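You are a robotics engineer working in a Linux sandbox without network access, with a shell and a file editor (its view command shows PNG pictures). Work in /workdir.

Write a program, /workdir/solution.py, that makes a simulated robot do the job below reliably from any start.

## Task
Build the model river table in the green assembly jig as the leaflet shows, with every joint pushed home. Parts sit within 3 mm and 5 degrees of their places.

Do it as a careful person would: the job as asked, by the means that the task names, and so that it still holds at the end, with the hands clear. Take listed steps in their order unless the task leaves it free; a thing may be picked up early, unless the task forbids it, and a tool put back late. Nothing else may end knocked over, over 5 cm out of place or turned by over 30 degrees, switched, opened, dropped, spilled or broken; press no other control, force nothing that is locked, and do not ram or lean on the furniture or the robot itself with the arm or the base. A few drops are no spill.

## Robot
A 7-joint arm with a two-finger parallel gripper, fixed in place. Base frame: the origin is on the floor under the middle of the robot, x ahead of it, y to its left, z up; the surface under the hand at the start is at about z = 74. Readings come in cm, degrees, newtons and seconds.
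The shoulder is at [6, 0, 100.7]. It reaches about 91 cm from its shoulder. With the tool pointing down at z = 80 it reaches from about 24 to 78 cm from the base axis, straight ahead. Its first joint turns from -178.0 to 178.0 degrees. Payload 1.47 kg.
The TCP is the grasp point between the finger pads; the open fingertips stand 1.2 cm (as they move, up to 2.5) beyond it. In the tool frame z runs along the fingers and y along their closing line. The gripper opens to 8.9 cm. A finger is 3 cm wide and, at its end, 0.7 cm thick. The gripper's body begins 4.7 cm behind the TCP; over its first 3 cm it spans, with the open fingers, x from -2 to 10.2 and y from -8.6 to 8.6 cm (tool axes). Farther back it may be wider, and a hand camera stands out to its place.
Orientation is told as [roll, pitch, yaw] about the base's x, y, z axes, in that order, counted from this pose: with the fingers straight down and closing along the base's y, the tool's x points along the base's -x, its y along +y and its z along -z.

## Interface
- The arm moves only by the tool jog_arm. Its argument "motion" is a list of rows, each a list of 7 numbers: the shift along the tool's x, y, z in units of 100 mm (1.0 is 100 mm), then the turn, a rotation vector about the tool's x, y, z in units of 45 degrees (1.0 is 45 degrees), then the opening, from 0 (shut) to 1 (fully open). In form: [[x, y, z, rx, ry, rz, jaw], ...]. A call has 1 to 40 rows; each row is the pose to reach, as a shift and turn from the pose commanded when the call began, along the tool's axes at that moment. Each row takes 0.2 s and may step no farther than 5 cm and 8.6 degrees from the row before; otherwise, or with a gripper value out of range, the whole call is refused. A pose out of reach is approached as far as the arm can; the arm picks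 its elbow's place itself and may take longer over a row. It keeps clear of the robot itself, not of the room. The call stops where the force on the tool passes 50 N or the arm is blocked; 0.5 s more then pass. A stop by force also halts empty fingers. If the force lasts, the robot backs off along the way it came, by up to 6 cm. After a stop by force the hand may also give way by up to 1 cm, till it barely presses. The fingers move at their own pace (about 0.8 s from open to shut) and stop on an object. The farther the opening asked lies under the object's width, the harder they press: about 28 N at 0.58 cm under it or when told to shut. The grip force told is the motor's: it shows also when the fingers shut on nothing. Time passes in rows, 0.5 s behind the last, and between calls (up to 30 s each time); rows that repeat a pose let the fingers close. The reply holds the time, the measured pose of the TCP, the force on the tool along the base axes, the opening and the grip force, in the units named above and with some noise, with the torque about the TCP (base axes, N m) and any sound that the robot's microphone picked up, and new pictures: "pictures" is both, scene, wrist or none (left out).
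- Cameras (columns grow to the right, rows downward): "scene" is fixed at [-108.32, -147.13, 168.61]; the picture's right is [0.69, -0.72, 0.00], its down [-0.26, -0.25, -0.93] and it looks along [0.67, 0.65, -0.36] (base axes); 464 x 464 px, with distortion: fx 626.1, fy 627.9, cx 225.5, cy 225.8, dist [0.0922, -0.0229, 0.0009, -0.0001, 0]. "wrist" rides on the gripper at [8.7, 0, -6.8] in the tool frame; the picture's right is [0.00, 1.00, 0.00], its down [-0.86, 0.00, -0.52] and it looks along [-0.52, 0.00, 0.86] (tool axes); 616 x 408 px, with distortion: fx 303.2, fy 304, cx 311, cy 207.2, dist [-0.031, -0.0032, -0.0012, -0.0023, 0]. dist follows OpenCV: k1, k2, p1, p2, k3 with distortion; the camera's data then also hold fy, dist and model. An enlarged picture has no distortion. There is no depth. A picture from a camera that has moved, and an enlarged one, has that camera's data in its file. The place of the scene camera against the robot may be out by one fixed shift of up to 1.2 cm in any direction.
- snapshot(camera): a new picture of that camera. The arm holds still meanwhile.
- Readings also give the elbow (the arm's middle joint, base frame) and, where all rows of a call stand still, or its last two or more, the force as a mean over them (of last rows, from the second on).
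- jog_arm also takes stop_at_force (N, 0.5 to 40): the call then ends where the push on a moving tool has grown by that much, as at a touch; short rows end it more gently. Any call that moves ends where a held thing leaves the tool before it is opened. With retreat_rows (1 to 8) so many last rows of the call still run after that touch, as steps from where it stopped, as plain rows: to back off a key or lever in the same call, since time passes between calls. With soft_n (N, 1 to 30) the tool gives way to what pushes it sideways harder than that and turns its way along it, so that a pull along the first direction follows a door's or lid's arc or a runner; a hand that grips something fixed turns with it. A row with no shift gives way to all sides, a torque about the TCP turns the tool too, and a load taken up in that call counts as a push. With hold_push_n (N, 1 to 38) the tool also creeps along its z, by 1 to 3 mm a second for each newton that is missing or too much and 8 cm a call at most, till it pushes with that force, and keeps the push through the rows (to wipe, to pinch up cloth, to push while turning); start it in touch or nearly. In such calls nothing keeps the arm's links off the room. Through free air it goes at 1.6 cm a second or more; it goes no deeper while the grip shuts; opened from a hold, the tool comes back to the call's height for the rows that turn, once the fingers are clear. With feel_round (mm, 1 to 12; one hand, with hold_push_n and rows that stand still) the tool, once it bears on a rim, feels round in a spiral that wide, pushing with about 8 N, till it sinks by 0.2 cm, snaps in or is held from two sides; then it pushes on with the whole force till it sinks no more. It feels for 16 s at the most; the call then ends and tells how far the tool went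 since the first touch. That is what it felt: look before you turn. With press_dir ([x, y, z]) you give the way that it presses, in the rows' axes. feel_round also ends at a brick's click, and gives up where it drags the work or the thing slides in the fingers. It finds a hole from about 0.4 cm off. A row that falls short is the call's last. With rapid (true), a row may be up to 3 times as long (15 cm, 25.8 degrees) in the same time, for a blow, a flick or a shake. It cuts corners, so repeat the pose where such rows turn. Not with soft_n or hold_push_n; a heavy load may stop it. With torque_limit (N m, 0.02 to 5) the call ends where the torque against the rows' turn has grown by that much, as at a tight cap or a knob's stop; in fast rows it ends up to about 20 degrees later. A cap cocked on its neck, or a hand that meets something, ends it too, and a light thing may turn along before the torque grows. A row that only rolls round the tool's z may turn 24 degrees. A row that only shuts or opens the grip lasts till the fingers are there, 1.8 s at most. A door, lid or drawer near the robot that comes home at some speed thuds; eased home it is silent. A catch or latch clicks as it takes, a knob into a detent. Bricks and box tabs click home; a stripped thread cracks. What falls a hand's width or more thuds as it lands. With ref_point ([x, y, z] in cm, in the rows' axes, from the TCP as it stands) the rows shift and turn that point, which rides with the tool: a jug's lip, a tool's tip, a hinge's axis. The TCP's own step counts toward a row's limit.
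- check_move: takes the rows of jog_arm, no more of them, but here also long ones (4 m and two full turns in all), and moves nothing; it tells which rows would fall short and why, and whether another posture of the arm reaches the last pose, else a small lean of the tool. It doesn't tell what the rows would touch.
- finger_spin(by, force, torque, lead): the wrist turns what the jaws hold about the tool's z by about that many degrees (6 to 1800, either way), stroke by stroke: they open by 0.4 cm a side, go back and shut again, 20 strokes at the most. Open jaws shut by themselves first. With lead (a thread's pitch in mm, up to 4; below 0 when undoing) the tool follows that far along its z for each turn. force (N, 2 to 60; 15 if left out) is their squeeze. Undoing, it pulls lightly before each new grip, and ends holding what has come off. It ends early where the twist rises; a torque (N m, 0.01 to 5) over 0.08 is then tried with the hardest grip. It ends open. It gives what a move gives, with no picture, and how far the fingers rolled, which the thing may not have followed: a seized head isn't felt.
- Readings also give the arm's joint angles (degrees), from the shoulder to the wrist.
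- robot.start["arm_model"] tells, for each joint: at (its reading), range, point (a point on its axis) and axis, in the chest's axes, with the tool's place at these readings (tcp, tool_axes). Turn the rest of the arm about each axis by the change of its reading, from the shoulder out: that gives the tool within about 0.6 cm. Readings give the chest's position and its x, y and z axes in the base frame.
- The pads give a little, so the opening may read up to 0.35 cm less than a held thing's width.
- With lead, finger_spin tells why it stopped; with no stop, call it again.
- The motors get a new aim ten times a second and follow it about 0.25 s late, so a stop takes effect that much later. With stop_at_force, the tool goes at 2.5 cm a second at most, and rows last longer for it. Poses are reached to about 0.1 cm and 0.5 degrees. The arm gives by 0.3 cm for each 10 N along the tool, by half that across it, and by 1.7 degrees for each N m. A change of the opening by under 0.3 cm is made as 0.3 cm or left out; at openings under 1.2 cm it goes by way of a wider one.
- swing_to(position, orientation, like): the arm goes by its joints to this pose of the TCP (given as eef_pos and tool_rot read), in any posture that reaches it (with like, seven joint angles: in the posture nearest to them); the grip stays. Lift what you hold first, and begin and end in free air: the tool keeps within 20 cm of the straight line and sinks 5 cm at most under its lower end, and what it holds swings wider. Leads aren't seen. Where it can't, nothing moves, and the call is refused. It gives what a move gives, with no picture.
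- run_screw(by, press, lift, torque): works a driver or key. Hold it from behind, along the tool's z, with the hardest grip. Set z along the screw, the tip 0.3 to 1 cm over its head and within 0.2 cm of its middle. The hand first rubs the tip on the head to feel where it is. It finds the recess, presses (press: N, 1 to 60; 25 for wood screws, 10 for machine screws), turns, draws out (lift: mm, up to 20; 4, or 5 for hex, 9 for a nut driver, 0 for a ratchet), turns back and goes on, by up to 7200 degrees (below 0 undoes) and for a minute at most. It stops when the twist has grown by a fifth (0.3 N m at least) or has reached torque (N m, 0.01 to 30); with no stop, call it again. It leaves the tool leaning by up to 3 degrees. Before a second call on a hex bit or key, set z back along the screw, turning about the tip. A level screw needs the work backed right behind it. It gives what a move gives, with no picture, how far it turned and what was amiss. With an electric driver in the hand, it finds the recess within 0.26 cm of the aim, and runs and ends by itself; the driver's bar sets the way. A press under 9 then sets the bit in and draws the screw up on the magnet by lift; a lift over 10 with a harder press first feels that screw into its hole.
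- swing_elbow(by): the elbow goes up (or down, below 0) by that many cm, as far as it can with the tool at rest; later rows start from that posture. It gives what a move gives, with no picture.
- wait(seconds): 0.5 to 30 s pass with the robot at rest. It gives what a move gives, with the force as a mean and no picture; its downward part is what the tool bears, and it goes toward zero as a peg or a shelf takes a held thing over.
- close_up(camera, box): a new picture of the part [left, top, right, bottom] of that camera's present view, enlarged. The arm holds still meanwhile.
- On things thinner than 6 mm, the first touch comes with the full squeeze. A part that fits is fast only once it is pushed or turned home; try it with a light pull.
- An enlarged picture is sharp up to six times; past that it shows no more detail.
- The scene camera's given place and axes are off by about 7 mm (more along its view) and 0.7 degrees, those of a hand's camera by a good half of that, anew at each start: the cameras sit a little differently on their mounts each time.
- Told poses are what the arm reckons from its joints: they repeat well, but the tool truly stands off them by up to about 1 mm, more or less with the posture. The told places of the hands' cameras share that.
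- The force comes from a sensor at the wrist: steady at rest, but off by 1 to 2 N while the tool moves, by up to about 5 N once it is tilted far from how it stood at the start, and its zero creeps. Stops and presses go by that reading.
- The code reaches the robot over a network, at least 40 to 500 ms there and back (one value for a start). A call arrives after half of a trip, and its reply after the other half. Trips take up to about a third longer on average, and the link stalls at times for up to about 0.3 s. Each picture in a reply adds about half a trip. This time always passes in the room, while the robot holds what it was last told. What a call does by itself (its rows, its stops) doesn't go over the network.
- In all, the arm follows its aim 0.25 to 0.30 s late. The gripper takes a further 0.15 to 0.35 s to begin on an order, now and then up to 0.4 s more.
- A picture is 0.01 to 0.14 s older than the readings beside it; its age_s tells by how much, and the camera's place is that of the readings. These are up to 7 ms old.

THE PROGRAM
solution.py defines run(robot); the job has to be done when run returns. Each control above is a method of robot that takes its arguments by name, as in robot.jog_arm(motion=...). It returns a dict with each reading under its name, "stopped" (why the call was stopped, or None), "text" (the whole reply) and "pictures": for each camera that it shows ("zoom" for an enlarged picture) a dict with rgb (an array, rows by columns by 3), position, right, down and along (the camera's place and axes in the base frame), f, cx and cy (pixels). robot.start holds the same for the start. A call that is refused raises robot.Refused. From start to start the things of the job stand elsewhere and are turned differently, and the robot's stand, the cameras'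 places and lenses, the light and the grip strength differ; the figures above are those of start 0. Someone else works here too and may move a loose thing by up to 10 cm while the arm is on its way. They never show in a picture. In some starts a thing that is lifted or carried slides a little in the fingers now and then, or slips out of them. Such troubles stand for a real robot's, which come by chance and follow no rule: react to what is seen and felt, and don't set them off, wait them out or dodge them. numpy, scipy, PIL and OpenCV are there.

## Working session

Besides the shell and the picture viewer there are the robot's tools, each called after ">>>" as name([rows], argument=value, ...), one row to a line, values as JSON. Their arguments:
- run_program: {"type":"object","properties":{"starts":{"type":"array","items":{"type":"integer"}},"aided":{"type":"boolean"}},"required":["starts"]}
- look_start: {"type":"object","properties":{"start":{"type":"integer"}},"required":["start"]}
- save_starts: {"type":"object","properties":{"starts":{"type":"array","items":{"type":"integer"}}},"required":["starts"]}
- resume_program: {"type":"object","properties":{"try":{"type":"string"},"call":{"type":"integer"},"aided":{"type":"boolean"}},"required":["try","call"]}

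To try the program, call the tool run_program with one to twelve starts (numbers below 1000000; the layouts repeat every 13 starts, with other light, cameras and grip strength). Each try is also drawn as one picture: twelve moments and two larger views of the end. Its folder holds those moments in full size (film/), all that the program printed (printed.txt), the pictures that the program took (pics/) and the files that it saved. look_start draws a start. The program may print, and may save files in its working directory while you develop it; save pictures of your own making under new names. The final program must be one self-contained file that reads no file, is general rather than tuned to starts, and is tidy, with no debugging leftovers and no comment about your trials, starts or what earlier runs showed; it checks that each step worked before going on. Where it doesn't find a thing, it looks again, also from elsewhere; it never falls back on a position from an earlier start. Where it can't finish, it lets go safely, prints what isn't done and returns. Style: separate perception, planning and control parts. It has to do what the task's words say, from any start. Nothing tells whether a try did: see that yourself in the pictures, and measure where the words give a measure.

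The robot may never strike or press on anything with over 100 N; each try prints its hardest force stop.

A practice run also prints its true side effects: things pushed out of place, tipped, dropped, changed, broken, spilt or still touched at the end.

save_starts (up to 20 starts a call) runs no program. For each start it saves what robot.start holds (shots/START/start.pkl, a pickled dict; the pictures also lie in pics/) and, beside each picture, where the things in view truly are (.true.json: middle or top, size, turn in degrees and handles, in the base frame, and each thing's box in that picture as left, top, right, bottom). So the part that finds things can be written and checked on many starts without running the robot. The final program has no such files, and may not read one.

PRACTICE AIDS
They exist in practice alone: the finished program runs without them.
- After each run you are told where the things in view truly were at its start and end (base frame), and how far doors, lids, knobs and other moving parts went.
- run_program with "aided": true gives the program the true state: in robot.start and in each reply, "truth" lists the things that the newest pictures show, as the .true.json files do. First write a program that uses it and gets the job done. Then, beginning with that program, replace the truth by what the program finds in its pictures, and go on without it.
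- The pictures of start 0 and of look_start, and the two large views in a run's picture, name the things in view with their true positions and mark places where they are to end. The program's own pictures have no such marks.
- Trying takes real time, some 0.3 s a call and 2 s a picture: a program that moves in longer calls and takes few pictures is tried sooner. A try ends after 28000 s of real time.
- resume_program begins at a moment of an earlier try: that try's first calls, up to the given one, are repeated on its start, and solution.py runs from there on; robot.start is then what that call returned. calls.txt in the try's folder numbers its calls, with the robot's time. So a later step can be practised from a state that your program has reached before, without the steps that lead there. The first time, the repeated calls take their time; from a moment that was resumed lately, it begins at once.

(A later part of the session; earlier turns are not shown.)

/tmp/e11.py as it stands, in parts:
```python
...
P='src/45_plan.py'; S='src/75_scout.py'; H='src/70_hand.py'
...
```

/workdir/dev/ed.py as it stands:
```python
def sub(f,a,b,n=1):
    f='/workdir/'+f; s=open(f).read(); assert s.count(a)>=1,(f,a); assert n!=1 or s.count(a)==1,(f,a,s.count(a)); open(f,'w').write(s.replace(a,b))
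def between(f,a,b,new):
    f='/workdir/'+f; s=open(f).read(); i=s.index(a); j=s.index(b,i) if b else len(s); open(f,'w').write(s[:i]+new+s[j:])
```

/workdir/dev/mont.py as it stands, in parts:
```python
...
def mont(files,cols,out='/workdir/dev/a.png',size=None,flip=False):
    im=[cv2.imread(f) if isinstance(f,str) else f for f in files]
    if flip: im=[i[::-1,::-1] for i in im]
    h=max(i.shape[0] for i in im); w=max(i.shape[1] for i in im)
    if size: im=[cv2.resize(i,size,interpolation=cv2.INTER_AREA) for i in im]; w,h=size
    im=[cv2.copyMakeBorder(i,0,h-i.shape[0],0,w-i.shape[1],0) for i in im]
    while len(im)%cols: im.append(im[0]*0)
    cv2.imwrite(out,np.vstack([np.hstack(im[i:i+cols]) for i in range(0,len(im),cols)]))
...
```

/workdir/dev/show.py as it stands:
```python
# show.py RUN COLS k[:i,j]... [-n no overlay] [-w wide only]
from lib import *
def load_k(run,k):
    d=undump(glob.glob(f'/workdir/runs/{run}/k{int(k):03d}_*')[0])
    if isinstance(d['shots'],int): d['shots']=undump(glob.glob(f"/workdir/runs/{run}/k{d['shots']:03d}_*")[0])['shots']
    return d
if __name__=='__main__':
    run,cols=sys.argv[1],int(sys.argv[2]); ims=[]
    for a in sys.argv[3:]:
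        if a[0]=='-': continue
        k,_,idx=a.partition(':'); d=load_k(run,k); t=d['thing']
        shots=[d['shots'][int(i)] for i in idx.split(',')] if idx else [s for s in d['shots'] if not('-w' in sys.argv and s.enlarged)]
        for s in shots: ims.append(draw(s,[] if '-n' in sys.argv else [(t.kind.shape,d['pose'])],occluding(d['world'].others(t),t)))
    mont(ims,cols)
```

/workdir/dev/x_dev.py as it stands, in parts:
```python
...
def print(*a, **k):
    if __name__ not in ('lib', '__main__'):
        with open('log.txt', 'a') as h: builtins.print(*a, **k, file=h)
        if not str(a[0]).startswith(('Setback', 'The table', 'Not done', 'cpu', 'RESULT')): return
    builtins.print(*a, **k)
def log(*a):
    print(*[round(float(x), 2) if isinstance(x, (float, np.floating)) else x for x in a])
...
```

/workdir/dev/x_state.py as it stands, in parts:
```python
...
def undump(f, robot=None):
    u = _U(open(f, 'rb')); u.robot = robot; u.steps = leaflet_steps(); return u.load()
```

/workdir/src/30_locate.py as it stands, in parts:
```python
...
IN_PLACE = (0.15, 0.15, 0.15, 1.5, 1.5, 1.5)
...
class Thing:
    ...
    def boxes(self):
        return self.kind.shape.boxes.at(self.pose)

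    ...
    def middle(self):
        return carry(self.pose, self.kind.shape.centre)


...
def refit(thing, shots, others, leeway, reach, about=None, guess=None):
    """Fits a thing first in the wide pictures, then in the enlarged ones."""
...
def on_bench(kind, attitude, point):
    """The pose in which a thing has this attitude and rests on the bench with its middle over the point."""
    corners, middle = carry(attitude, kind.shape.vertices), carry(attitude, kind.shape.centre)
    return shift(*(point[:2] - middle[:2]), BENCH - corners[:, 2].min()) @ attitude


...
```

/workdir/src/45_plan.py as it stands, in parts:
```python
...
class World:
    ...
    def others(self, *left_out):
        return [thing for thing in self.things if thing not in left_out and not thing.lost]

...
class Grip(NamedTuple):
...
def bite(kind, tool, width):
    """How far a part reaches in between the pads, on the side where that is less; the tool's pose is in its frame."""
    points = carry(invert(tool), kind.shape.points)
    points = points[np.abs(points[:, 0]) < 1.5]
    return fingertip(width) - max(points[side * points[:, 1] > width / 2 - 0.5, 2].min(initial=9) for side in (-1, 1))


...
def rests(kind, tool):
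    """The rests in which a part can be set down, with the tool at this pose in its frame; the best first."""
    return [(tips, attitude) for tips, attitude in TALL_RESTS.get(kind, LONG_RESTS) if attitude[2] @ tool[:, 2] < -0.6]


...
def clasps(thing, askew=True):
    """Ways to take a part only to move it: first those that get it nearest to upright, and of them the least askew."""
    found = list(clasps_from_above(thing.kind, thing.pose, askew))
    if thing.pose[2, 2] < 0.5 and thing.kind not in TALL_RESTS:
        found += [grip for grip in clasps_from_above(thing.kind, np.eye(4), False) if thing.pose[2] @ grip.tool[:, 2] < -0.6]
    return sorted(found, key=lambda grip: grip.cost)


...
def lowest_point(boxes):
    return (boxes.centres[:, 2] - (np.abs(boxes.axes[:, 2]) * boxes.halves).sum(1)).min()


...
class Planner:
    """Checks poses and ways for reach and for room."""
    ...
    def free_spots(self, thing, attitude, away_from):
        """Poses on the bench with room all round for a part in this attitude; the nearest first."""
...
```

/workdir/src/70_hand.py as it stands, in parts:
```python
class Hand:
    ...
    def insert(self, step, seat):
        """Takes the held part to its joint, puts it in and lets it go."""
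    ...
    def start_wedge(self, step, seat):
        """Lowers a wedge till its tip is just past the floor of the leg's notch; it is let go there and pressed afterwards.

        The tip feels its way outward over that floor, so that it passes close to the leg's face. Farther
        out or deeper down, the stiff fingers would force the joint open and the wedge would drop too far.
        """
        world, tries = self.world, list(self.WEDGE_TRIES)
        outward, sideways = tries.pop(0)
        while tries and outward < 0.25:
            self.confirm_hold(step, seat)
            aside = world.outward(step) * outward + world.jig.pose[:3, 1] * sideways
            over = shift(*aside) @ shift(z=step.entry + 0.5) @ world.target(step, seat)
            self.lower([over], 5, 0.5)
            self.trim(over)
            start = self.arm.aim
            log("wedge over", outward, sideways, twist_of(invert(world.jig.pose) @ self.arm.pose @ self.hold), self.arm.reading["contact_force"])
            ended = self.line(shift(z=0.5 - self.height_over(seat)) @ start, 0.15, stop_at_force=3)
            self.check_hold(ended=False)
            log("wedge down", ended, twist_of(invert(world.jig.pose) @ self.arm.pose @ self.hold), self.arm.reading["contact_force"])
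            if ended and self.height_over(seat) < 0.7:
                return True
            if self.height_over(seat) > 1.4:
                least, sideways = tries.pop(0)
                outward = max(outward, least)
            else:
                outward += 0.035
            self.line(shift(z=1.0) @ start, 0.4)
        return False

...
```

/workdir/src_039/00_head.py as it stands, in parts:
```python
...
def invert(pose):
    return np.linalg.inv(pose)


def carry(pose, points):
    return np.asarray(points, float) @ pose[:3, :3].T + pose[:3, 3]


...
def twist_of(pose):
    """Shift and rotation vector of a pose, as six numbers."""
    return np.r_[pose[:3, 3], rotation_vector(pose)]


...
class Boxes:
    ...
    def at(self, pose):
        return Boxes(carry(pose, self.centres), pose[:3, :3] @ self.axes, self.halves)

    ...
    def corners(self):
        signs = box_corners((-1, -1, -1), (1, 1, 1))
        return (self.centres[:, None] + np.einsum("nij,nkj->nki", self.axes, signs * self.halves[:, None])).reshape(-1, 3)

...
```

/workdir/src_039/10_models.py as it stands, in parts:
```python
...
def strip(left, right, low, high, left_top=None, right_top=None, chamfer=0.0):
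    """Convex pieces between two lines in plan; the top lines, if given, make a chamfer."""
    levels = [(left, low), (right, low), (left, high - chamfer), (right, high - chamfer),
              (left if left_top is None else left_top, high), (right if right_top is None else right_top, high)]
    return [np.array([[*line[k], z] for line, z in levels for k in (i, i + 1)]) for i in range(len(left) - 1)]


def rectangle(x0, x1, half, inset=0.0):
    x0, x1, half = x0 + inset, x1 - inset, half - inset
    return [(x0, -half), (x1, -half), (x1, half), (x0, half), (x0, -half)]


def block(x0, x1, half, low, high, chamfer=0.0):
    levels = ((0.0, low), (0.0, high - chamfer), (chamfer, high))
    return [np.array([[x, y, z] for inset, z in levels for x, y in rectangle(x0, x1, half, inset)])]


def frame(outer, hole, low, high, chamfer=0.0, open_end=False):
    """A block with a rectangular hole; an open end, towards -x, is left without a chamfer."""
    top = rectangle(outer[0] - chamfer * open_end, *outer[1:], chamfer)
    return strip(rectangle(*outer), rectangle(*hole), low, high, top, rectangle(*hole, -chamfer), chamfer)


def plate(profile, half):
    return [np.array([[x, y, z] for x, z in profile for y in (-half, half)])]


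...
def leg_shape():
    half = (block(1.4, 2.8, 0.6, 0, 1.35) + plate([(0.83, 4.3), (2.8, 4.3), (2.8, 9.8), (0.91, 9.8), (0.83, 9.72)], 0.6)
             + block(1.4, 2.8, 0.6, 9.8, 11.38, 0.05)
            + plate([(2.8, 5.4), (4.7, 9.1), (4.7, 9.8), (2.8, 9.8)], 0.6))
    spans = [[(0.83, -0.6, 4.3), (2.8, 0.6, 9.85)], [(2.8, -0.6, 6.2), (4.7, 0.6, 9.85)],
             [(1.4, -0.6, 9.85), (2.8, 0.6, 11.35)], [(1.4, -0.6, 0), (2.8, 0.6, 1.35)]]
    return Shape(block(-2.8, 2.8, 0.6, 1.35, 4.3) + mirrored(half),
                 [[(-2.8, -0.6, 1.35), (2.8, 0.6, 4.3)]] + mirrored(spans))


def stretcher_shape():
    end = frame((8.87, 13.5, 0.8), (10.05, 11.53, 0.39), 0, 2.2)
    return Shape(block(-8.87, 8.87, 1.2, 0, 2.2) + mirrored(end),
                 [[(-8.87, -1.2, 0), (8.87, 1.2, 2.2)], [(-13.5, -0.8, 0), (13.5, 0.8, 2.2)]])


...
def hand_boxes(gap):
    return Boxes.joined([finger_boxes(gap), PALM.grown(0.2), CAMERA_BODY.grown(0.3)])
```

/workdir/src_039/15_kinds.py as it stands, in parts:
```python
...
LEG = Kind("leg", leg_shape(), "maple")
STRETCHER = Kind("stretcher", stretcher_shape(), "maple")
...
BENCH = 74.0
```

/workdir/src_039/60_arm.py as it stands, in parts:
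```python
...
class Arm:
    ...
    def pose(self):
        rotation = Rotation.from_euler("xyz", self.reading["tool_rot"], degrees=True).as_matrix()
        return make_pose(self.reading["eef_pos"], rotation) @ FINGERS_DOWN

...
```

```bash
cd /workdir; sed -n 175,216p runs/040_start50/log.txt | cut -c1-200; cat dev/x_state.py | head -80; grep -n "" runs/040_start50/calls.txt | sed -n 1,3p
```

```text
==== step 6 wedge t 1165.5
[k58] sight wedge [-0.01  0.28  0.   -0.19 -0.24  0.01] 0.97 0.93
at grip wedge 0.0 2.3 True [-0.02 -0.01 -0.    0.01 -0.16  0.2 ] 0.83 0.56 [ 0.   -0.02  0.05 -0.68  0.   -0.15]
shut 0.7 0.7 20.3 [0.0, 0.2, -0.1]
[k59] hold [-0.02  0.01 -0.01 -0.03 -0.02 -0.02] 0.71 0.42
stopped: stopped in row 8: the held thing left the tool; the commanded pose is now the measured one 9.82 80.66 [0.0, -0.2, -0.6] 0.0
Setback: row 1 steps farther than a row can; nothing moved.
Traceback (most recent call last):
  File "solution.py", line 2366, in build
    if not self.advance():
           ~~~~~~~~~~~~^^
  File "solution.py", line 2407, in advance
    self.fit(world.next_step())
    ~~~~~~~~^^^^^^^^^^^^^^^^^^^
  File "solution.py", line 2422, in fit
    self.hand.insert(step, seat)
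    ~~~~~~~~~~~~~~~~^^^^^^^^^^^^
  File "solution.py", line 2571, in _drop_insert
    self.arm.follow([way[-1]] * 4)
    ~~~~~~~~~~~~~~~^^^^^^^^^^^^^^^
  File "solution.py", line 1793, in follow
    return self.send(batch, **options)
           ~~~~~~~~~^^^^^^^^^^^^^^^^^^
  File "solution.py", line 1771, in send
    self.reading = self.robot.jog_arm(motion=rows, **{"pictures": "none", **options})
                   ~~~~~~~~~~~~~~~~~~^^^^^^^^^^^^^^^^^^^^^^^^^^^^^^^^^^^^^^^^^^^^^^^^
  File "solution.py", line 2531, in f
    r = v(**k)
Refused: row 1 steps farther than a row can; nothing moved

[c768]
spot [ 31.03 -37.52  74.     0.     0.   -30.12]
[k60] hold [  0.03  -0.     0.73   0.   -10.75  -0.  ] 0.0 0.01
[c781]
loose bearer 0.79 0.73 816.0 0.28
loose bearer 0.81 0.71 712.2 0.21
[k61] search wedge 6 [np.float32(0.45)] [0.66 0.36 0.34 0.33 0.3  0.3  0.3  0.26]


import pickle, os, sys, time, traceback, types
np.set_printoptions(precision=2, suppress=True, linewidth=200)
KINDS = {k.name: k for k in (FOOT, RAIL, LEG, STRETCHER, WEDGE, BEARER, WALNUT, RIVER, JIG, HOLDER, LEAFLET)}
_G = globals()
class _P(pickle.Pickler):
    def persistent_id(self, o):
        if isinstance(o, Kind): return ('kind', o.name)
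        if o is getattr(self, 'robot', self): return ('robot',)
        if isinstance(o, type) and _G.get(o.__name__) is o and o.__module__ == _G['__name__']: return ('class', o.__name__)
        if isinstance(o, Step): return ('step', self.steps.index(o))
        if isinstance(o, dict) and 'eef_pos' in o: return ('reading', [(k, v) for k, v in o.items() if k in ('eef_pos', 'tool_rot', 'finger_gap', 'time_s', 'contact_force')])
        if isinstance(o, Shot): return ('shot', {k: v for k, v in vars(o).items() if k != '_blurred'})
class _U(pickle.Unpickler):
    def persistent_load(self, i):
        if i[0] == 'shot':
            s = Shot.__new__(Shot); s.__dict__.update(i[1]); s._blurred = {}; return s
        return {'kind': lambda: KINDS[i[1]], 'robot': lambda: self.robot, 'class': lambda: _G[i[1]], 'step': lambda: self.steps[i[1]], 'reading': lambda: dict(i[1])}[i[0]]()
def dump(obj, f, world, robot=None):
    with open(f, 'wb') as h:
        p = _P(h); p.steps = world.steps
        if robot is not None: p.robot = robot
        p.dump(obj)
def undump(f, robot=None):
    u = _U(open(f, 'rb')); u.robot = robot; u.steps = leaflet_steps(); return u.load()
1:1 0.9 s jog_arm
2:2 2.0 s jog_arm
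3:3 3.8 s jog_arm
```

```bash
cd /workdir/dev; cat x_dev.py x_drop.py; cat > t57.py <<'E'
from show import *
d=load_k('040_start57',35); w=d['world']; t=d['thing']
j=undump('/workdir/runs/040_start57/c0507.pkl')
pl=Planner(j.planner.kinematics,w)
tool=d['shots'][0].tool; hold=invert(tool)@d['pose']; width=5.61
held=Grip(0,invert(hold),width); kind=LEG
print(twist_of(held.tool), held.tool[:3,2], bite(kind,held.tool,width))
for tips,att in rests(kind,held.tool):
    lying=Thing(kind,on_bench(kind,att,t.middle))
    print(tips,att[2,:3],lowest_point(hand_boxes(width).at(lying.pose@held.tool))-BENCH)
    onward=[g for g in clasps(lying,askew=False) if rests(kind,g.shut)[0][0]<tips]
    print(len(onward), len(list(itertools.islice(pl.free_spots(t,att,()),200))))
E
python3 t57.py; python3 show.py 040_start57 2 34:0 35:0
```

```text
_N = [0, 0]
import builtins
def print(*a, **k):
    if __name__ not in ('lib', '__main__'):
        with open('log.txt', 'a') as h: builtins.print(*a, **k, file=h)
        if not str(a[0]).startswith(('Setback', 'The table', 'Not done', 'cpu', 'RESULT')): return
    builtins.print(*a, **k)
def log(*a):
    print(*[round(float(x), 2) if isinstance(x, (float, np.floating)) else x for x in a])
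def keep(tag, thing, world, shots, fit):
    _N[0] += 1
    if tag == 'inspect' and shots is _LAST[0]: shots = _LAST[1]
    else: _LAST[:] = [shots, _N[0]]
    dump(dict(thing=thing, pose=fit.pose, world=world, shots=shots), f'k{_N[0]:03d}_{tag}_{thing.kind.name.replace(" ", "")}.pkl', world)
    print(f'[k{_N[0]}]', end=' ')
_LAST = [None, 0]
_CALLS = [0]
class Counting:
    def __init__(self, robot): self._r = robot
    def __getattr__(self, n):
        v = getattr(self._r, n)
        if n in ('jog_arm', 'swing_to', 'close_up', 'snapshot', 'check_move', 'wait'):
            def f(**k):
                r = v(**k)
                _CALLS[0] += 1
                return r
            return f
        return v
def checkpoint(job):
    dump(job, f'c{_CALLS[0]:04d}.pkl', job.world, job.hand.arm.robot)
    print(f'[c{_CALLS[0]}]')
RESUME = None
_run, _Job = run, Job
def run(robot):
    global Job
    robot = Counting(robot)
    if RESUME:
        job = undump(RESUME, robot); job.hand.arm.reading = robot.start; _CALLS[0] = int(RESUME[-8:-4])
        def Job(robot):
            global Job
            Job = _Job
            return job
    _Job.SETBACKS = 4
    _run(robot)
    import resource; print('cpu', round(time.process_time()), 'MB', resource.getrusage(0).ru_maxrss//1024)
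DROPS = {}   # step index -> share of the way
_insert, _move = Hand.insert, Hand.move
def _drop_insert(self, step, seat):
    k = self.world.steps.index(step)
    done = self.world.__dict__.setdefault('dropped', set())
    if 'plan' not in self.world.__dict__:
        rng = np.random.default_rng(int(abs(self.eye.tint[0]) * 1e6))
        self.world.plan = dict(DROPS) or {int(rng.choice([6, 7])): float(rng.choice([0.1, 0.2, 0.3, 0.45, 0.6])), int(rng.choice([1, 2, 3, 4, 5, 8, 9, 10, 11, 12])): float(rng.uniform(0.05, 0.6))}
        print('RESULT plan', self.world.plan)
    DROPS.update(self.world.plan)
    if k in DROPS and k not in done:
        done.add(k)
        goal = self.world.target(step, seat, step.hover) @ invert(self.hold)
        across, down = self.planner.route(self.arm.aim, goal, self.width, self.world.obstacles(self.held), self.held.kind.shape.boxes.at(self.hold))
        way = across + down
        way = way[:max(1, int(len(way) * DROPS[k]))]
        self.arm.follow(way[:-1]) if len(way) > 1 else None
        self.arm.opening = self.width + 1.0
        self.arm.follow([way[-1]] * 4)
        print('RESULT DROPPED', step.kind.name, 'at', (self.arm.pose @ self.hold @ shift(*step.kind.shape.centre))[:3, 3])
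        self.arm.set_opening(0)
        self.check_hold(False)
    return _insert(self, step, seat)
Hand.insert = _drop_insert
[  0.005  -1.962   2.775 -72.488  72.867  67.006] [ 0.003  0.997 -0.081] 0.8880278112891142
1 [ 0. -1.  0.] 0.27885471242912274
270 0
```

View /workdir/dev/a.png

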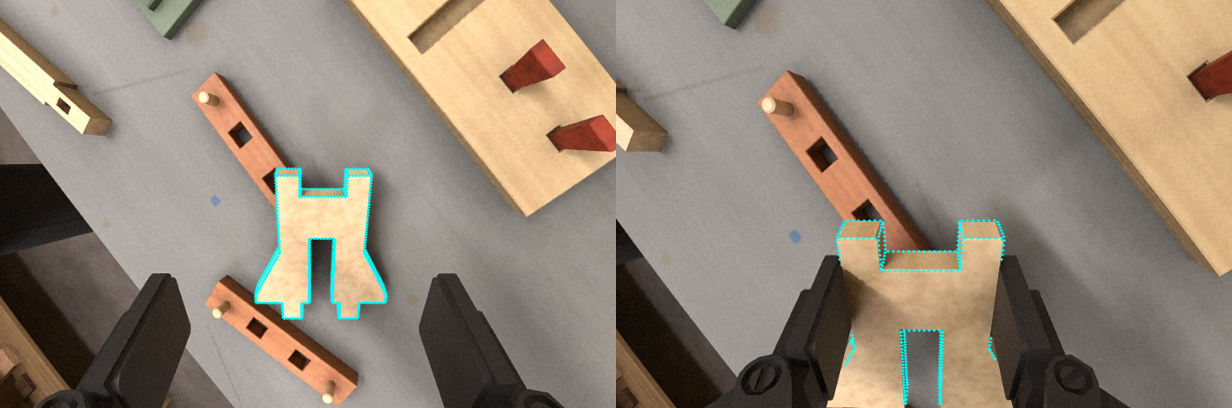

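```bash
cd /workdir/dev; cat > map.py <<'E'
from show import *
def worldmap(w,sh,extra=(),S=6):
    im=np.full((130*S,130*S,3),255,np.uint8); P=lambda p:(int((110-p[1]+ (w.jig.middle[1]-45))*S),int((110-p[0])*S))
    g=np.array(list(itertools.product(np.arange(-20,110,1.),np.arange(-80,120,1.))))
    for p in g[w.on_bench(g)]: cv2.circle(im,P(p),1,(200,200,200),-1)
    for c in w.clutter.centres: cv2.circle(im,P(c),3,(0,0,255),-1)
    for t in list(w.things)+list(extra):
        for c in t.boxes.corners().reshape(-1,8,3):
            cv2.polylines(im,[cv2.convexHull(np.array([P(p) for p in c]))],True,(0,0,0) if t in w.things else (255,0,0))
    for r in (30,64,72): cv2.circle(im,P(sh),r*S,(0,160,0))
    return im
if __name__=='__main__':
    d=load_k('040_start57',35); w=d['world']
    ims=[worldmap(w,(6,0))]
    ims.append(cv2.resize(cv2.imread(sorted(glob.glob('/workdir/runs/040_start57/film/*'))[-1]),(780,780)))
    mont(ims,2)
E
python3 map.py; ls /workdir/runs/040_start57/film/
```

```text
00_0s.png
01_52s.png
02_77s.png
03_113s.png
04_163s.png
05_256s.png
06_343s.png
07_473s.png
08_584s.png
09_815s.png
10_953s.png
11_1071s.png
```

View /workdir/dev/a.png

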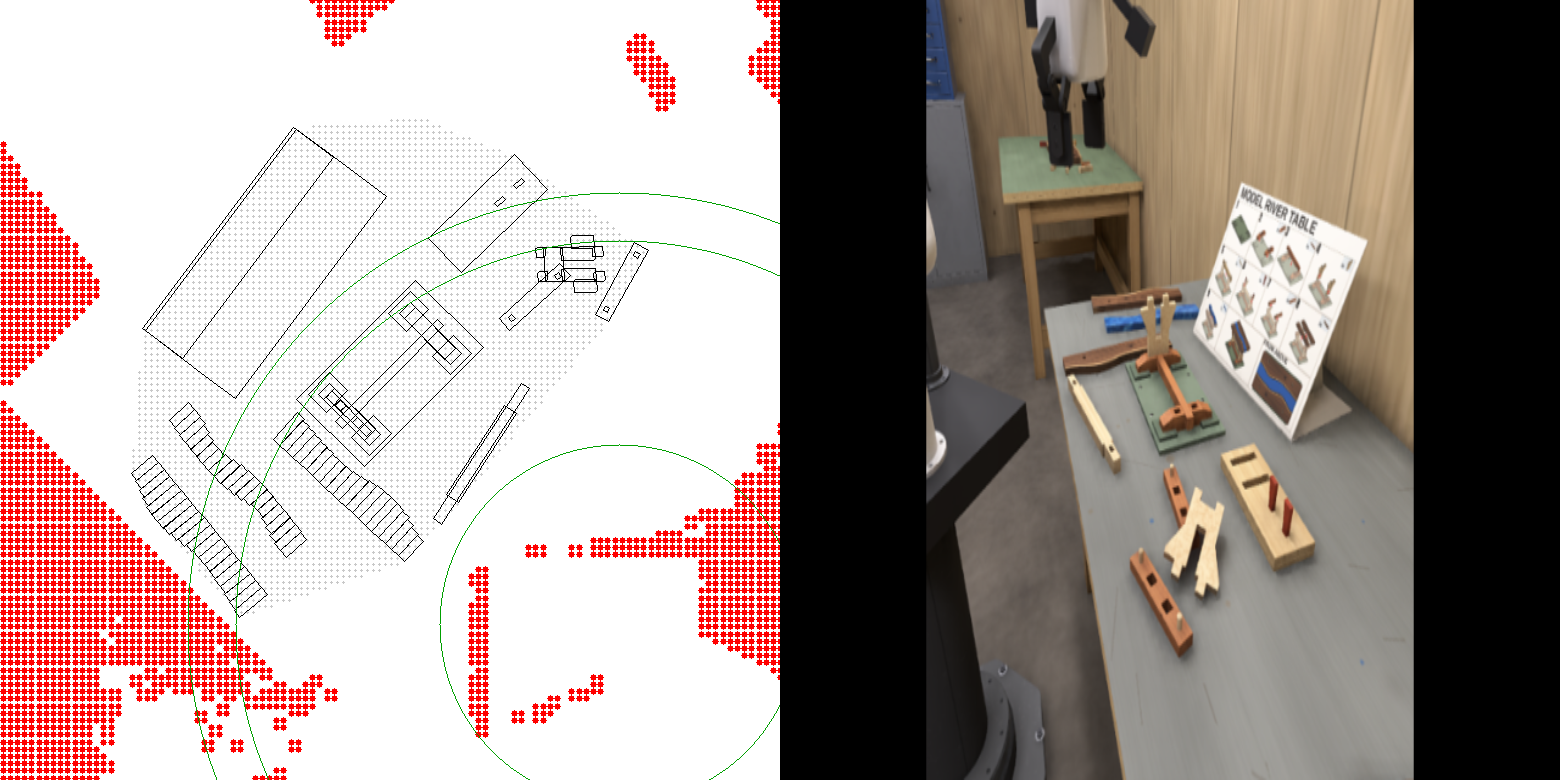

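```bash
cd /workdir; cat > dev/wedges.py <<'E'
import re,glob,sys
for r in sorted(sum((glob.glob(f'/workdir/runs/{p}_*') for p in sys.argv[1:]),[])):
    step=None; seq={1:[],-1:[]}; ev=''
    for l in open(r+'/log.txt'):
        if l.startswith('==== step'): step=int(l.split()[2])
        if l.startswith('down') and step>=8 and float(l.split()[1])>0.15: ev+=f' {step}:{l.split()[1]}'
        m=re.match(r'\[k(\d+)\] inspect wedge \[(.*?)\]',l)
        if m:
            v=[float(x) for x in m.group(2).split()]
            seq[1].append((step,v[2],int(m.group(1))))
    out=[];last=None
    # pairs are consecutive k
    s=seq[1]; txt=''
    for i,(st,z,k) in enumerate(s):
        if st!=last: txt+=f' |{st}:'; last=st
        txt+=f' {z:.2f}'.replace('0.','.')
    print(r[-11:],txt,' EV',ev)
E
python3 dev/wedges.py 036 037 038 039 040
```

```text
Traceback (most recent call last):
  File "/workdir/dev/wedges.py", line 4, in <module>
    for l in open(r+'/log.txt'):
             ~~~~^^^^^^^^^^^^^^
FileNotFoundError: [Errno 2] No such file or directory: '/workdir/runs/036_start22/log.txt'
```

```bash
cd /workdir; python3 dev/wedges.py 037 038 039 040 2>&1 | cut -c1-220
```

```text
Traceback (most recent call last):
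  File "/workdir/dev/wedges.py", line 4, in <module>
    for l in open(r+'/log.txt'):
             ~~~~^^^^^^^^^^^^^^
FileNotFoundError: [Errno 2] No such file or directory: '/workdir/runs/037_start18/log.txt'
```

```bash
cd /workdir; ls -d runs/03[3-9]* runs/040* | while read r; do [ -f $r/log.txt ] && echo -n "${r#runs/} "; done; echo; df -h /workdir | tail -1; python3 dev/wedges.py 038 039 040 2>&1 | cut -c1-220
```

```text
038_start26 038_start27 038_start28 038_start29 038_start30 038_start31 038_start32 038_start33 038_start35 038_start36 038_start37 038_start38 039_start31 039_start37 039_start39 039_start40 039_start41 039_start42 039_start43 039_start45 039_start46 039_start47 039_start48 039_start49 040_start50 040_start51 040_start52 040_start53 040_start54 040_start55 040_start56 040_start57 040_start58 040_start59 040_start60 040_start61 
/dev/vda        252G   34G   49G  41% /
038_start26  |6: .54 -.06 -.08 |7: .14 -.10 .13 |8: -.11 .15 .02 |9: -.10 .06 -.12 .05 |12: -.07 -.04 -.07 -.04 -.05 -.05  EV 
038_start27  |6: .34 .07 .15 |7: .38 .04 -.00 -.00 |9: .05 .00 |12: -.03 -.03  EV  11:1.41
038_start28  |6: .24 .06 -.03 |7: .57 -.05 .00 -.03 |9: -.04 -.06 |12: -.10 -.12  EV 
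038_start29  |6: .39 .10 -.03 |7: -.06 -.03 -.01 |9: -.04 -.05 |12: .03 -.11  EV 
038_start30  |6: .26 .06 .06 |7: .56 -.04 -.06 -.03 |9: -.09 -.04 |12: -.07 -.11  EV 
038_start31   EV 
038_start32  |6: .57 -.04 .01 |7: .61 .11 .05 .11 |9: .04 -.00 |12: -.04 -.03  EV 
038_start33  |6: .55 .19 .11 .12 |7: .48 -.10 .16 -.14 .09 |9: .05 -.14 |12: -.06 -.19  EV 
038_start35  |6: .56 .31 -.12 -.17 |7: .58 .11 -.16 .04 |9: -.20 -.09 |12: -.21 -.13  EV 
038_start36  |6: .40 -.05 -.12 |7: .44 -.01 -.13 -.09 |9: -.14 -.08 |12: -.17 -.09  EV 
038_start37  |6: .57 .42 .28  EV 
038_start38  |6: .53 -.10 -.09 |7: .55 .01 -.01 .02 |9: -.05 -.03 |12: -.08 -.01  EV 
039_start31  |6: -.23 -.22 |7: .47 -.01 -.20 -.11 |9: -.23 -.13 |12: -.21 -.14  EV 
039_start37  |6: .39 .14 .02 |7: .02 .23 .14 .01 .14 .04 |9: .00 -.07 |12: -.05 -.15  EV 
039_start39  |6: -.53 -.47 |7: .49 .14 -.45 .01 |9: -.45 -.10 |12: -.52 -.10 -.53 -.10 -.11  EV 
039_start40  |6: -.44 -.48 |7: .52 .02 -.47 .05 |9: -.47 .02 -.48 -.01 |12: -.47 .01  EV 
039_start41  |6: .36 -.03 -.05 |7: -.08 .47 -.09 -.05 -.08 |9: -.04 -.11 |12: -.10 -.09  EV 
039_start42  |6: .30 .12 .13 |7: .13 .51 -.05 .19 -.05 .07 |8: .14 -.06 |9: .11 -.07 |12: .04 -.19  EV 
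039_start43  |6: .46 -.03 -.02  EV 
039_start45  |6: .48 .16 .10 .11 |7: .11  EV 
039_start46  |6: .32 .05 .04 |7: .01 .50 .00 .04 -.02 |9: .01 -.00 |12: -.05 -.04  EV 
039_start47   EV 
039_start48  |6: .06 .13 |7: .12 .34 .04 .12 -.06 |9: .07 -.10 |12: -.18 -.19  EV  11:1.4
039_start49  |6: .43 .02 -.08 |7: -.08 .41 .01 -.09 .03 |9: -.10 -.03 |11: -.10 .01 |12: -.09 -.08 -.10 -.09  EV 
040_start50  |6: .46 .17 .12 .18 .10 |7: .03 .53 .21 .20 -.29 .10 |9: -.29 .04 |12: -.51 .22  EV 
040_start51  |6: .43 -.02 -.05 |7: .30 .05 -.18 .01 |8: -.10 .01 |9: -.21 .03 |12: -.21 -.04  EV 
040_start52  |6: .21 .09 .09 |7: .12 -.31 .03 -.32 |9: -.02 -.40 |11: -.02 -.44 |12: -.15 -.46  EV  11:1.11 11:1.58 11:1.58 11:1.58 11:1.57 11:1.59 11:1.56 11:1.15 11:1.61 11:1.55
040_start53   EV 
040_start54  |6: .39 .04 -.02 |7: -.03 .43 .05 -.08 .05 |9: -.13 .00 |12: -.13 -.12  EV 
040_start55  |6: .31 -.02 -.09 |7: .55 .11 -.06 .03 |9: -.06 .09 -.05 .04 |12: -.03 .00  EV 
040_start56  |6: .36 .17 .02 .06 |7: .44 -.07 .03 -.06 |9: .04 -.05 |12: -.14 -.07 -.12 -.06  EV  9:0.2
040_start57   EV 
040_start58  |6: .51 .03 .05 |7: .41 .03 -.10 .04 |9: -.12 -.07 |11: .04 -.40 |12: .01 -.41  EV  10:1.85
040_start59  |6: .27 .03 .03 |7: .04 .47 .03 -.27 .03 |9: -.30 -.03 |11: -.26 .05 |12: -.38 -.04  EV 
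040_start60  |6: .33 .16 .13 .14 |7: .39 -.02 -.14 -.03 |9: -.17 -.01 -.17 -.09 |12: -.19 -.15  EV 
040_start61  |6: .40 .07 .02 |7: .49 .01 -.00 -.05 |9: .00 -.03 |10: -.05 -.04 |12: -.08 -.10  EV 
```

```bash
cd /workdir; sed -n 1,119p src/20_vision.py
```

```text
# ======================================================================================
# Perception
# ======================================================================================

def told_pose(picture):
    u, _, vt = np.linalg.svd(np.c_[picture["right"], picture["down"], picture["along"]])
    return make_pose(picture["position"], u @ vt)


class Shot:
    """One picture of the hand camera. `told` is its reported pose, `mount` that on the tool, `mount_error` the correction."""

    def __init__(self, picture, mount_error, gap, mount=CAMERA_MOUNT, enlarged=False):
        self.told = told_pose(picture)
        self.pose = self.told @ mount_error
        self.tool = self.told @ invert(mount)
        self.rgb = np.asarray(picture["rgb"])
        self.focal = np.array([picture["f"], picture.get("fy", picture["f"])], float)
        self.middle = np.array([picture["cx"], picture["cy"]], float)
        self.distortion = list(picture.get("dist", ()))
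        self.enlarged = enlarged
        self.fingers = finger_boxes(gap).grown(0.08).at(self.tool)
        self._blurred = {}

    @property
    def eye(self):
        return self.pose[:3, 3]

    def project(self, points):
        """Pixel coordinates and depths of points."""
        local = (points - self.eye) @ self.pose[:3, :3]
        depth = np.maximum(local[..., 2], 1e-3)
        x, y = np.clip(local[..., 0] / depth, -1.6, 1.6), np.clip(local[..., 1] / depth, -1.6, 1.6)
        if self.distortion:
            k1, k2, p1, p2, k3 = self.distortion
            r2 = x * x + y * y
            gain = 1 + r2 * (k1 + r2 * (k2 + r2 * k3))
            x, y = (x * gain + 2 * p1 * x * y + p2 * (r2 + 2 * x * x),
                    y * gain + p1 * (r2 + 2 * y * y) + 2 * p2 * x * y)
        return np.stack([x, y], axis=-1) * self.focal + self.middle, depth

    def covers(self, pixels, border=3):
        height, width = self.rgb.shape[:2]
        return ((pixels > border) & (pixels < [width - 1 - border, height - 1 - border])).all(-1)

    def sees(self, points):
        seen = self.covers(self.project(points)[0])
        seen[seen] = ~self.fingers.hide(self.eye, points[seen])
        return seen

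    def depths(self, boxes):
        """For each pixel, the depth at which the boxes are met."""
        height, width = self.rgb.shape[:2]
        pixels = np.stack(np.meshgrid(np.arange(0.5, width, 2), np.arange(0.5, height, 2)), axis=-1)
        flat = cv2.undistortPoints(((pixels - self.middle) / self.focal).reshape(-1, 1, 2), np.eye(3), np.array(self.distortion or [0.0] * 5))
        hits = boxes.first_hit(self.eye, np.c_[flat[:, 0], np.ones(len(flat))] @ self.pose[:3, :3].T)
        return cv2.resize(np.minimum(hits, 1e3).reshape(pixels.shape[:2]).astype(np.float32), (width, height), interpolation=cv2.INTER_NEAREST)

    def log_image(self, blur):
        blur = round(blur * 2) / 2
        if blur not in self._blurred:
            self._blurred[blur] = cv2.GaussianBlur(np.log(self.rgb.astype(np.float32) + 25), (0, 0), blur)
        return self._blurred[blur]

    def colours(self):
        """Log of red over green, of blue over green, and of green."""
        logs = np.log(cv2.GaussianBlur(self.rgb.astype(np.float32), (0, 0), 0.8) + 4)
        return np.dstack([logs[..., 0] - logs[..., 1], logs[..., 2] - logs[..., 1], logs[..., 1]])


def sample(image, pixels):
    """Bilinear values of an image at an array of pixel coordinates."""
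    grid = pixels.reshape(len(pixels), -1, 2).astype(np.float32)
    values = cv2.remap(image, grid, None, cv2.INTER_LINEAR, borderMode=cv2.BORDER_REPLICATE)
    return values.reshape(pixels.shape[:-1] + image.shape[2:])


class EdgeMatches(NamedTuple):
    """For each model edge point, the nearest steps in the picture across that edge."""
    points: np.ndarray
    offsets: np.ndarray         # cm, at the point's distance
    strengths: np.ndarray       # 0 to 1
    slopes: np.ndarray          # change of the offset with the six numbers of the pose
    pixel: np.ndarray           # cm per pixel


def match_edges(shape, pose, about, shot, visible, reach):
    points, tangents = shape.points[visible], shape.tangents[visible]
    pixels, depth = shot.project(carry(pose, points))
    ahead = shot.project(carry(pose, points + 0.01 * tangents))[0] - pixels
    pixel = depth / shot.focal[0]
    along = unit(ahead)
    across = along[:, ::-1] * [1, -1]
    step = np.maximum(0.7, reach / pixel / 16)
    image = shot.log_image(max(1.0, 0.8 * np.median(step)))
    grid = (pixels[:, None, None] + step[:, None, None, None]
            * (np.arange(-18, 19)[:, None, None] * across[:, None, None] + 1.5 * np.arange(-2, 3)[:, None] * along[:, None, None]))
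    values = sample(image, grid)
    profile = values.mean(2)
    rise = np.linalg.norm(profile[:, 2:] - profile[:, :-2], axis=2)
    drift = np.linalg.norm(values[:, 1:-1, 4] - values[:, 1:-1, 0], axis=2) / 3
    before, here, after = rise[:, :-2], rise[:, 1:-1], rise[:, 2:]
    contrast = np.maximum(here - 1.5 * drift[:, 1:-1] - 0.012, 0)
    strength = contrast / (contrast + 0.05) * (here >= before) * (here > after) * shot.covers(grid[:, 2:-2, 2], 1)
    place = np.arange(-16, 17) + np.clip(0.5 * (after - before) / (2 * here - before - after + 1e-9), -0.5, 0.5)
    best = np.argsort(-strength, axis=1)[:, :5]
    slopes = np.empty((len(points), 6))
    for k, nudge in enumerate(np.eye(6) * 0.01):
        moved = shot.project(carry(pose @ about @ pose_of(nudge) @ invert(about), points))[0]
        slopes[:, k] = ((moved - pixels) * across).sum(1) * pixel / 0.01
    usable = np.linalg.norm(ahead, axis=1) * pixel > 0.003
    offsets = np.take_along_axis(place, best, 1) * (step * pixel)[:, None]
    return EdgeMatches(points[usable], offsets[usable], np.take_along_axis(strength, best, 1)[usable],
                       slopes[usable], pixel[usable])


@dataclass
class Fit:
    pose: np.ndarray
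```

```bash
cd /workdir; python3 - <<'E'
import sys; sys.path.insert(0,'dev')
from ed import *
sub('src/10_models.py','''    end = frame((8.87, 13.5, 0.8), (10.05, 11.53, 0.39), 0, 2.2)
''','''    end = strip(rectangle(8.87, 13.5, 0.8), rectangle(10.03, 11.15, 0.39), 0, 2.2, None, rectangle(10.05, 11.53, 0.39), 2.2)
''')
sub('src/10_models.py','''    half = (block(1.4, 2.8, 0.6, 0, 1.35) + plate([(0.83, 4.3), (2.8, 4.3), (2.8, 9.8), (0.91, 9.8), (0.83, 9.72)], 0.6)
             + block(1.4, 2.8, 0.6, 9.8, 11.38, 0.05)
            + plate([(2.8, 5.4), (4.7, 9.1), (4.7, 9.8), (2.8, 9.8)], 0.6))''','''    half = (block(1.4, 2.8, 0.6, 0, 1.35) + plate([(0.83, 4.3), (2.8, 4.3), (2.8, 9.8), (0.91, 9.8), (0.83, 9.72)], 0.6)
            + block(1.4, 2.8, 0.6, 9.8, 11.38, 0.05) + plate([(2.8, 5.4), (4.7, 9.1), (4.7, 9.8), (2.8, 9.8)], 0.6))''')
E
cd dev; cat > thover.py <<'E'
from show import *
import re
from multiprocessing import Pool
def one(a):
    run,k,out=a
    d=load_k(run,k); w=d['world']; t=d['thing']; t.pose=d['pose']
    st=[x for x in w.things if x.kind is STRETCHER][0]
    f=refit(st,d['shots'],w.others(st),IN_PLACE,0.4)
    sg=np.sign(carry(invert(st.pose),t.middle)[0]); p=(sg*10.7,0,2.2); J=invert(w.jig.pose)
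    a,b=carry(J@st.pose,p),carry(J@f.pose,p)
    return f'{run} {k} was {a} change {b-a} {f.support:.2f} {f.weakest:.2f} {f.seen:.0f} {f.spread[1]:.3f} {out}'
jobs=[]
for r in sorted(glob.glob('/workdir/runs/03[89]_*')+glob.glob('/workdir/runs/040_*')):
    L=open(r+'/log.txt').read()
    for part in L.split('==== ')[1:]:
        if re.match(r'step [67]',part) and 'wedge over' in part:
            k=re.findall(r'\[k(\d+)\] hold',part[:part.index('wedge over')])[-1]
            out=' '.join(('T' if a=='True' else 'top' if float(b.split()[2])>7 else 'f') for a,b in re.findall(r'wedge down (\w+) \[(.*?)\]',part)[:7])
            jobs.append((r.split('/')[-1],k,out))
with Pool(8) as p:
    for s in p.imap(one,jobs): print(s)
E
nproc; python3 thover.py
```

```text
2
038_start26 43 was [10.585  0.066  7.763] change [0.073 0.018 0.099] 0.90 0.56 33 0.021 top top f top T
038_start26 59 was [-10.592   0.044   7.779] change [-0.016  0.021  0.002] 0.96 0.93 10 0.118 top top top T
038_start27 46 was [10.736  0.018  7.737] change [-0.037  0.018  0.122] 0.93 0.82 11 0.118 f T
038_start27 59 was [-10.663   0.021   7.788] change [-0.071 -0.064  0.053] 0.88 0.64 33 0.022 top top top T
038_start28 33 was [10.71  -0.002  7.755] change [ 0.035 -0.031  0.072] 0.89 0.78 36 0.020 f f f f f f T
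038_start28 51 was [-10.572   0.033   7.746] change [-0.023 -0.002  0.005] 0.92 0.74 10 0.119 T
038_start29 36 was [10.719 -0.111  7.727] change [0.03  0.059 0.161] 0.79 0.62 36 0.021 T
038_start29 48 was [-10.605   0.041   7.794] change [-0.005 -0.052 -0.017] 0.82 0.50 12 0.029 top T
038_start30 41 was [10.675 -0.015  7.759] change [0.04  0.03  0.091] 0.88 0.75 36 0.020 T
038_start30 53 was [-10.671  -0.062   7.763] change [-0.054 -0.025  0.051] 0.87 0.12 33 0.023 f f f T
038_start32 35 was [10.651  0.066  7.785] change [-0.02  -0.033  0.081] 0.97 0.91 13 0.032 T
038_start32 47 was [-10.643  -0.028   7.749] change [0.039 0.032 0.105] 0.94 0.91 11 0.033 T
038_start33 41 was [10.709 -0.015  7.781] change [-0.011  0.044  0.031] 0.93 0.84 14 0.030 T
038_start33 54 was [-10.669  -0.044   7.75 ] change [-0.045  0.047  0.103] 0.83 0.51 34 0.025 T
038_start35 37 was [10.605  0.089  7.801] change [-0.005 -0.016  0.035] 0.96 0.89 11 0.119 T
038_start35 50 was [-10.601   0.075   7.812] change [-0.039 -0.041  0.023] 0.90 0.64 33 0.022 top f T
038_start36 35 was [10.621 -0.04   7.756] change [0.065 0.039 0.09 ] 0.74 0.53 36 0.022 f T
038_start36 48 was [-10.646  -0.069   7.766] change [-0.012 -0.011  0.   ] 0.93 0.91 10 0.118 f top T
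038_start37 44 was [10.557  0.101  7.765] change [0.038 0.044 0.081] 0.83 0.70 37 0.020 T
038_start38 36 was [10.603 -0.066  7.761] change [0.032 0.051 0.067] 0.96 0.91 36 0.019 T
038_start38 48 was [-10.609  -0.031   7.753] change [0.009 0.031 0.062] 0.91 0.63 11 0.119 T
039_start31 68 was [10.621  0.079  7.719] change [-0.021  0.007  0.071] 0.93 0.87 18 0.027 T
039_start31 89 was [-10.582   0.091   7.773] change [ 0.012 -0.037  0.059] 0.98 0.90 10 0.121 f T
039_start37 56 was [10.551  0.026  7.759] change [0.07  0.038 0.141] 0.84 0.62 34 0.020 f f T
039_start37 81 was [-10.67    0.029   7.768] change [0.011 0.015 0.051] 0.92 0.76 10 0.122 T
039_start39 56 was [10.617  0.011  7.767] change [0.054 0.017 0.071] 0.84 0.68 35 0.021 T
039_start39 67 was [-10.556   0.004   7.769] change [-0.081 -0.029  0.079] 0.83 0.45 34 0.022 f T
039_start40 47 was [10.688  0.01   7.75 ] change [0.046 0.022 0.034] 0.89 0.68 39 0.018 T
039_start40 58 was [-10.568   0.024   7.755] change [-0.093  0.006  0.065] 0.86 0.68 35 0.020 T
039_start41 45 was [10.661  0.08   7.774] change [0.034 0.02  0.032] 0.91 0.80 36 0.021 T
039_start41 71 was [-10.619   0.056   7.754] change [-0.06   0.003  0.077] 0.84 0.38 35 0.022 T
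039_start42 46 was [10.707 -0.057  7.765] change [-0.014  0.041  0.051] 0.98 0.96 12 0.027 T
039_start42 84 was [-10.658  -0.026   7.757] change [0.013 0.045 0.078] 0.96 0.91 9 0.119 T
039_start43 55 was [10.712 -0.006  7.759] change [0.041 0.064 0.088] 0.82 0.50 37 0.024 T
039_start45 54 was [10.579  0.028  7.755] change [-0.073  0.003  0.071] 0.87 0.59 17 0.094 T
039_start46 103 was [10.65  -0.088  7.76 ] change [0.041 0.016 0.037] 0.96 0.76 35 0.020 T
039_start46 126 was [-10.649  -0.036   7.747] change [-0.015 -0.046  0.086] 0.94 0.83 30 0.024 T
039_start48 33 was [10.599  0.031  7.749] change [0.056 0.035 0.097] 0.84 0.71 36 0.021 f T
039_start48 59 was [-10.647  -0.044   7.763] change [-0.001  0.01   0.043] 0.92 0.72 10 0.121 T
039_start49 43 was [10.673  0.04   7.782] change [0.055 0.021 0.097] 0.84 0.69 38 0.020 T
039_start49 79 was [-10.661  -0.036   7.79 ] change [ 0.007 -0.007  0.031] 0.98 0.97 10 0.120 f f T
040_start50 71 was [10.631  0.062  7.895] change [ 0.004 -0.113 -0.065] 0.94 0.78 13 0.026 T
040_start50 86 was [-10.62   -0.119   7.735] change [0.017 0.127 0.121] 0.89 0.67 9 0.123 top top top top top top top
040_start50 111 was [-10.567   0.004   7.77 ] change [-0.008  0.097  0.06 ] 0.92 0.77 10 0.119 f T
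040_start51 46 was [10.546 -0.081  7.796] change [0.021 0.024 0.01 ] 0.89 0.76 11 0.118 f T
040_start51 62 was [-10.664  -0.012   7.757] change [0.018 0.029 0.065] 0.88 0.74 10 0.118 f f f f T
040_start52 48 was [10.634  0.007  7.718] change [-0.011  0.002  0.093] 0.77 0.63 36 0.023 f top top top top top top
040_start52 72 was [10.736  0.097  7.792] change [0.055 0.051 0.009] 0.78 0.55 37 0.024 f top top top top top top
040_start52 96 was [10.731  0.079  7.794] change [0.018 0.058 0.014] 0.73 0.57 38 0.024 f
040_start52 137 was [10.64   0.036  7.797] change [0.055 0.047 0.016] 0.83 0.66 36 0.021 f T
040_start52 161 was [-10.746   0.009   7.765] change [-0.027 -0.033  0.099] 0.88 0.58 29 0.029 top top f T
040_start53 48 was [10.652 -0.033  7.779] change [0.071 0.053 0.075] 0.73 0.38 36 0.023 top f
040_start53 90 was [10.585 -0.055  7.766] change [0.082 0.046 0.074] 0.78 0.38 34 0.023 top f top top f f f
040_start54 71 was [10.562 -0.098  7.715] change [ 0.095 -0.007  0.052] 0.85 0.65 35 0.021 f f T
040_start54 102 was [-10.636  -0.026   7.739] change [-0.115  0.014  0.019] 0.90 0.69 33 0.022 f T
040_start55 48 was [10.734 -0.077  7.791] change [-0.004  0.042  0.036] 0.86 0.38 11 0.038 T
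040_start55 66 was [-10.635  -0.007   7.772] change [0.015 0.02  0.068] 0.96 0.81 10 0.120 top T
040_start56 66 was [10.682  0.082  7.738] change [-0.011 -0.016  0.074] 0.89 0.77 11 0.115 f f f T
040_start56 82 was [-10.686   0.033   7.75 ] change [-0.047 -0.055  0.072] 0.89 0.47 29 0.028 f f T
040_start58 56 was [10.651 -0.013  7.779] change [-0.013  0.054  0.03 ] 0.92 0.88 10 0.118 f f T
040_start58 73 was [-10.641  -0.044   7.771] change [-0.082  0.028  0.072] 0.78 0.53 33 0.025 f f T
040_start59 33 was [10.657 -0.07   7.791] change [0.071 0.012 0.068] 0.81 0.61 37 0.021 f T
040_start59 72 was [-10.682  -0.097   7.754] change [-0.063 -0.009  0.13 ] 0.79 0.26 31 0.026 top f f f T
040_start60 43 was [10.563 -0.035  7.763] change [0.002 0.037 0.04 ] 0.93 0.85 12 0.115 f f f f T
040_start60 60 was [-10.715   0.011   7.755] change [0.019 0.009 0.069] 0.95 0.83 11 0.117 f f T
040_start61 43 was [10.579 -0.026  7.791] change [0.035 0.065 0.064] 0.92 0.81 34 0.022 f f T
040_start61 70 was [-10.648   0.009   7.767] change [0.014 0.002 0.055] 0.85 0.69 11 0.119 f T
```

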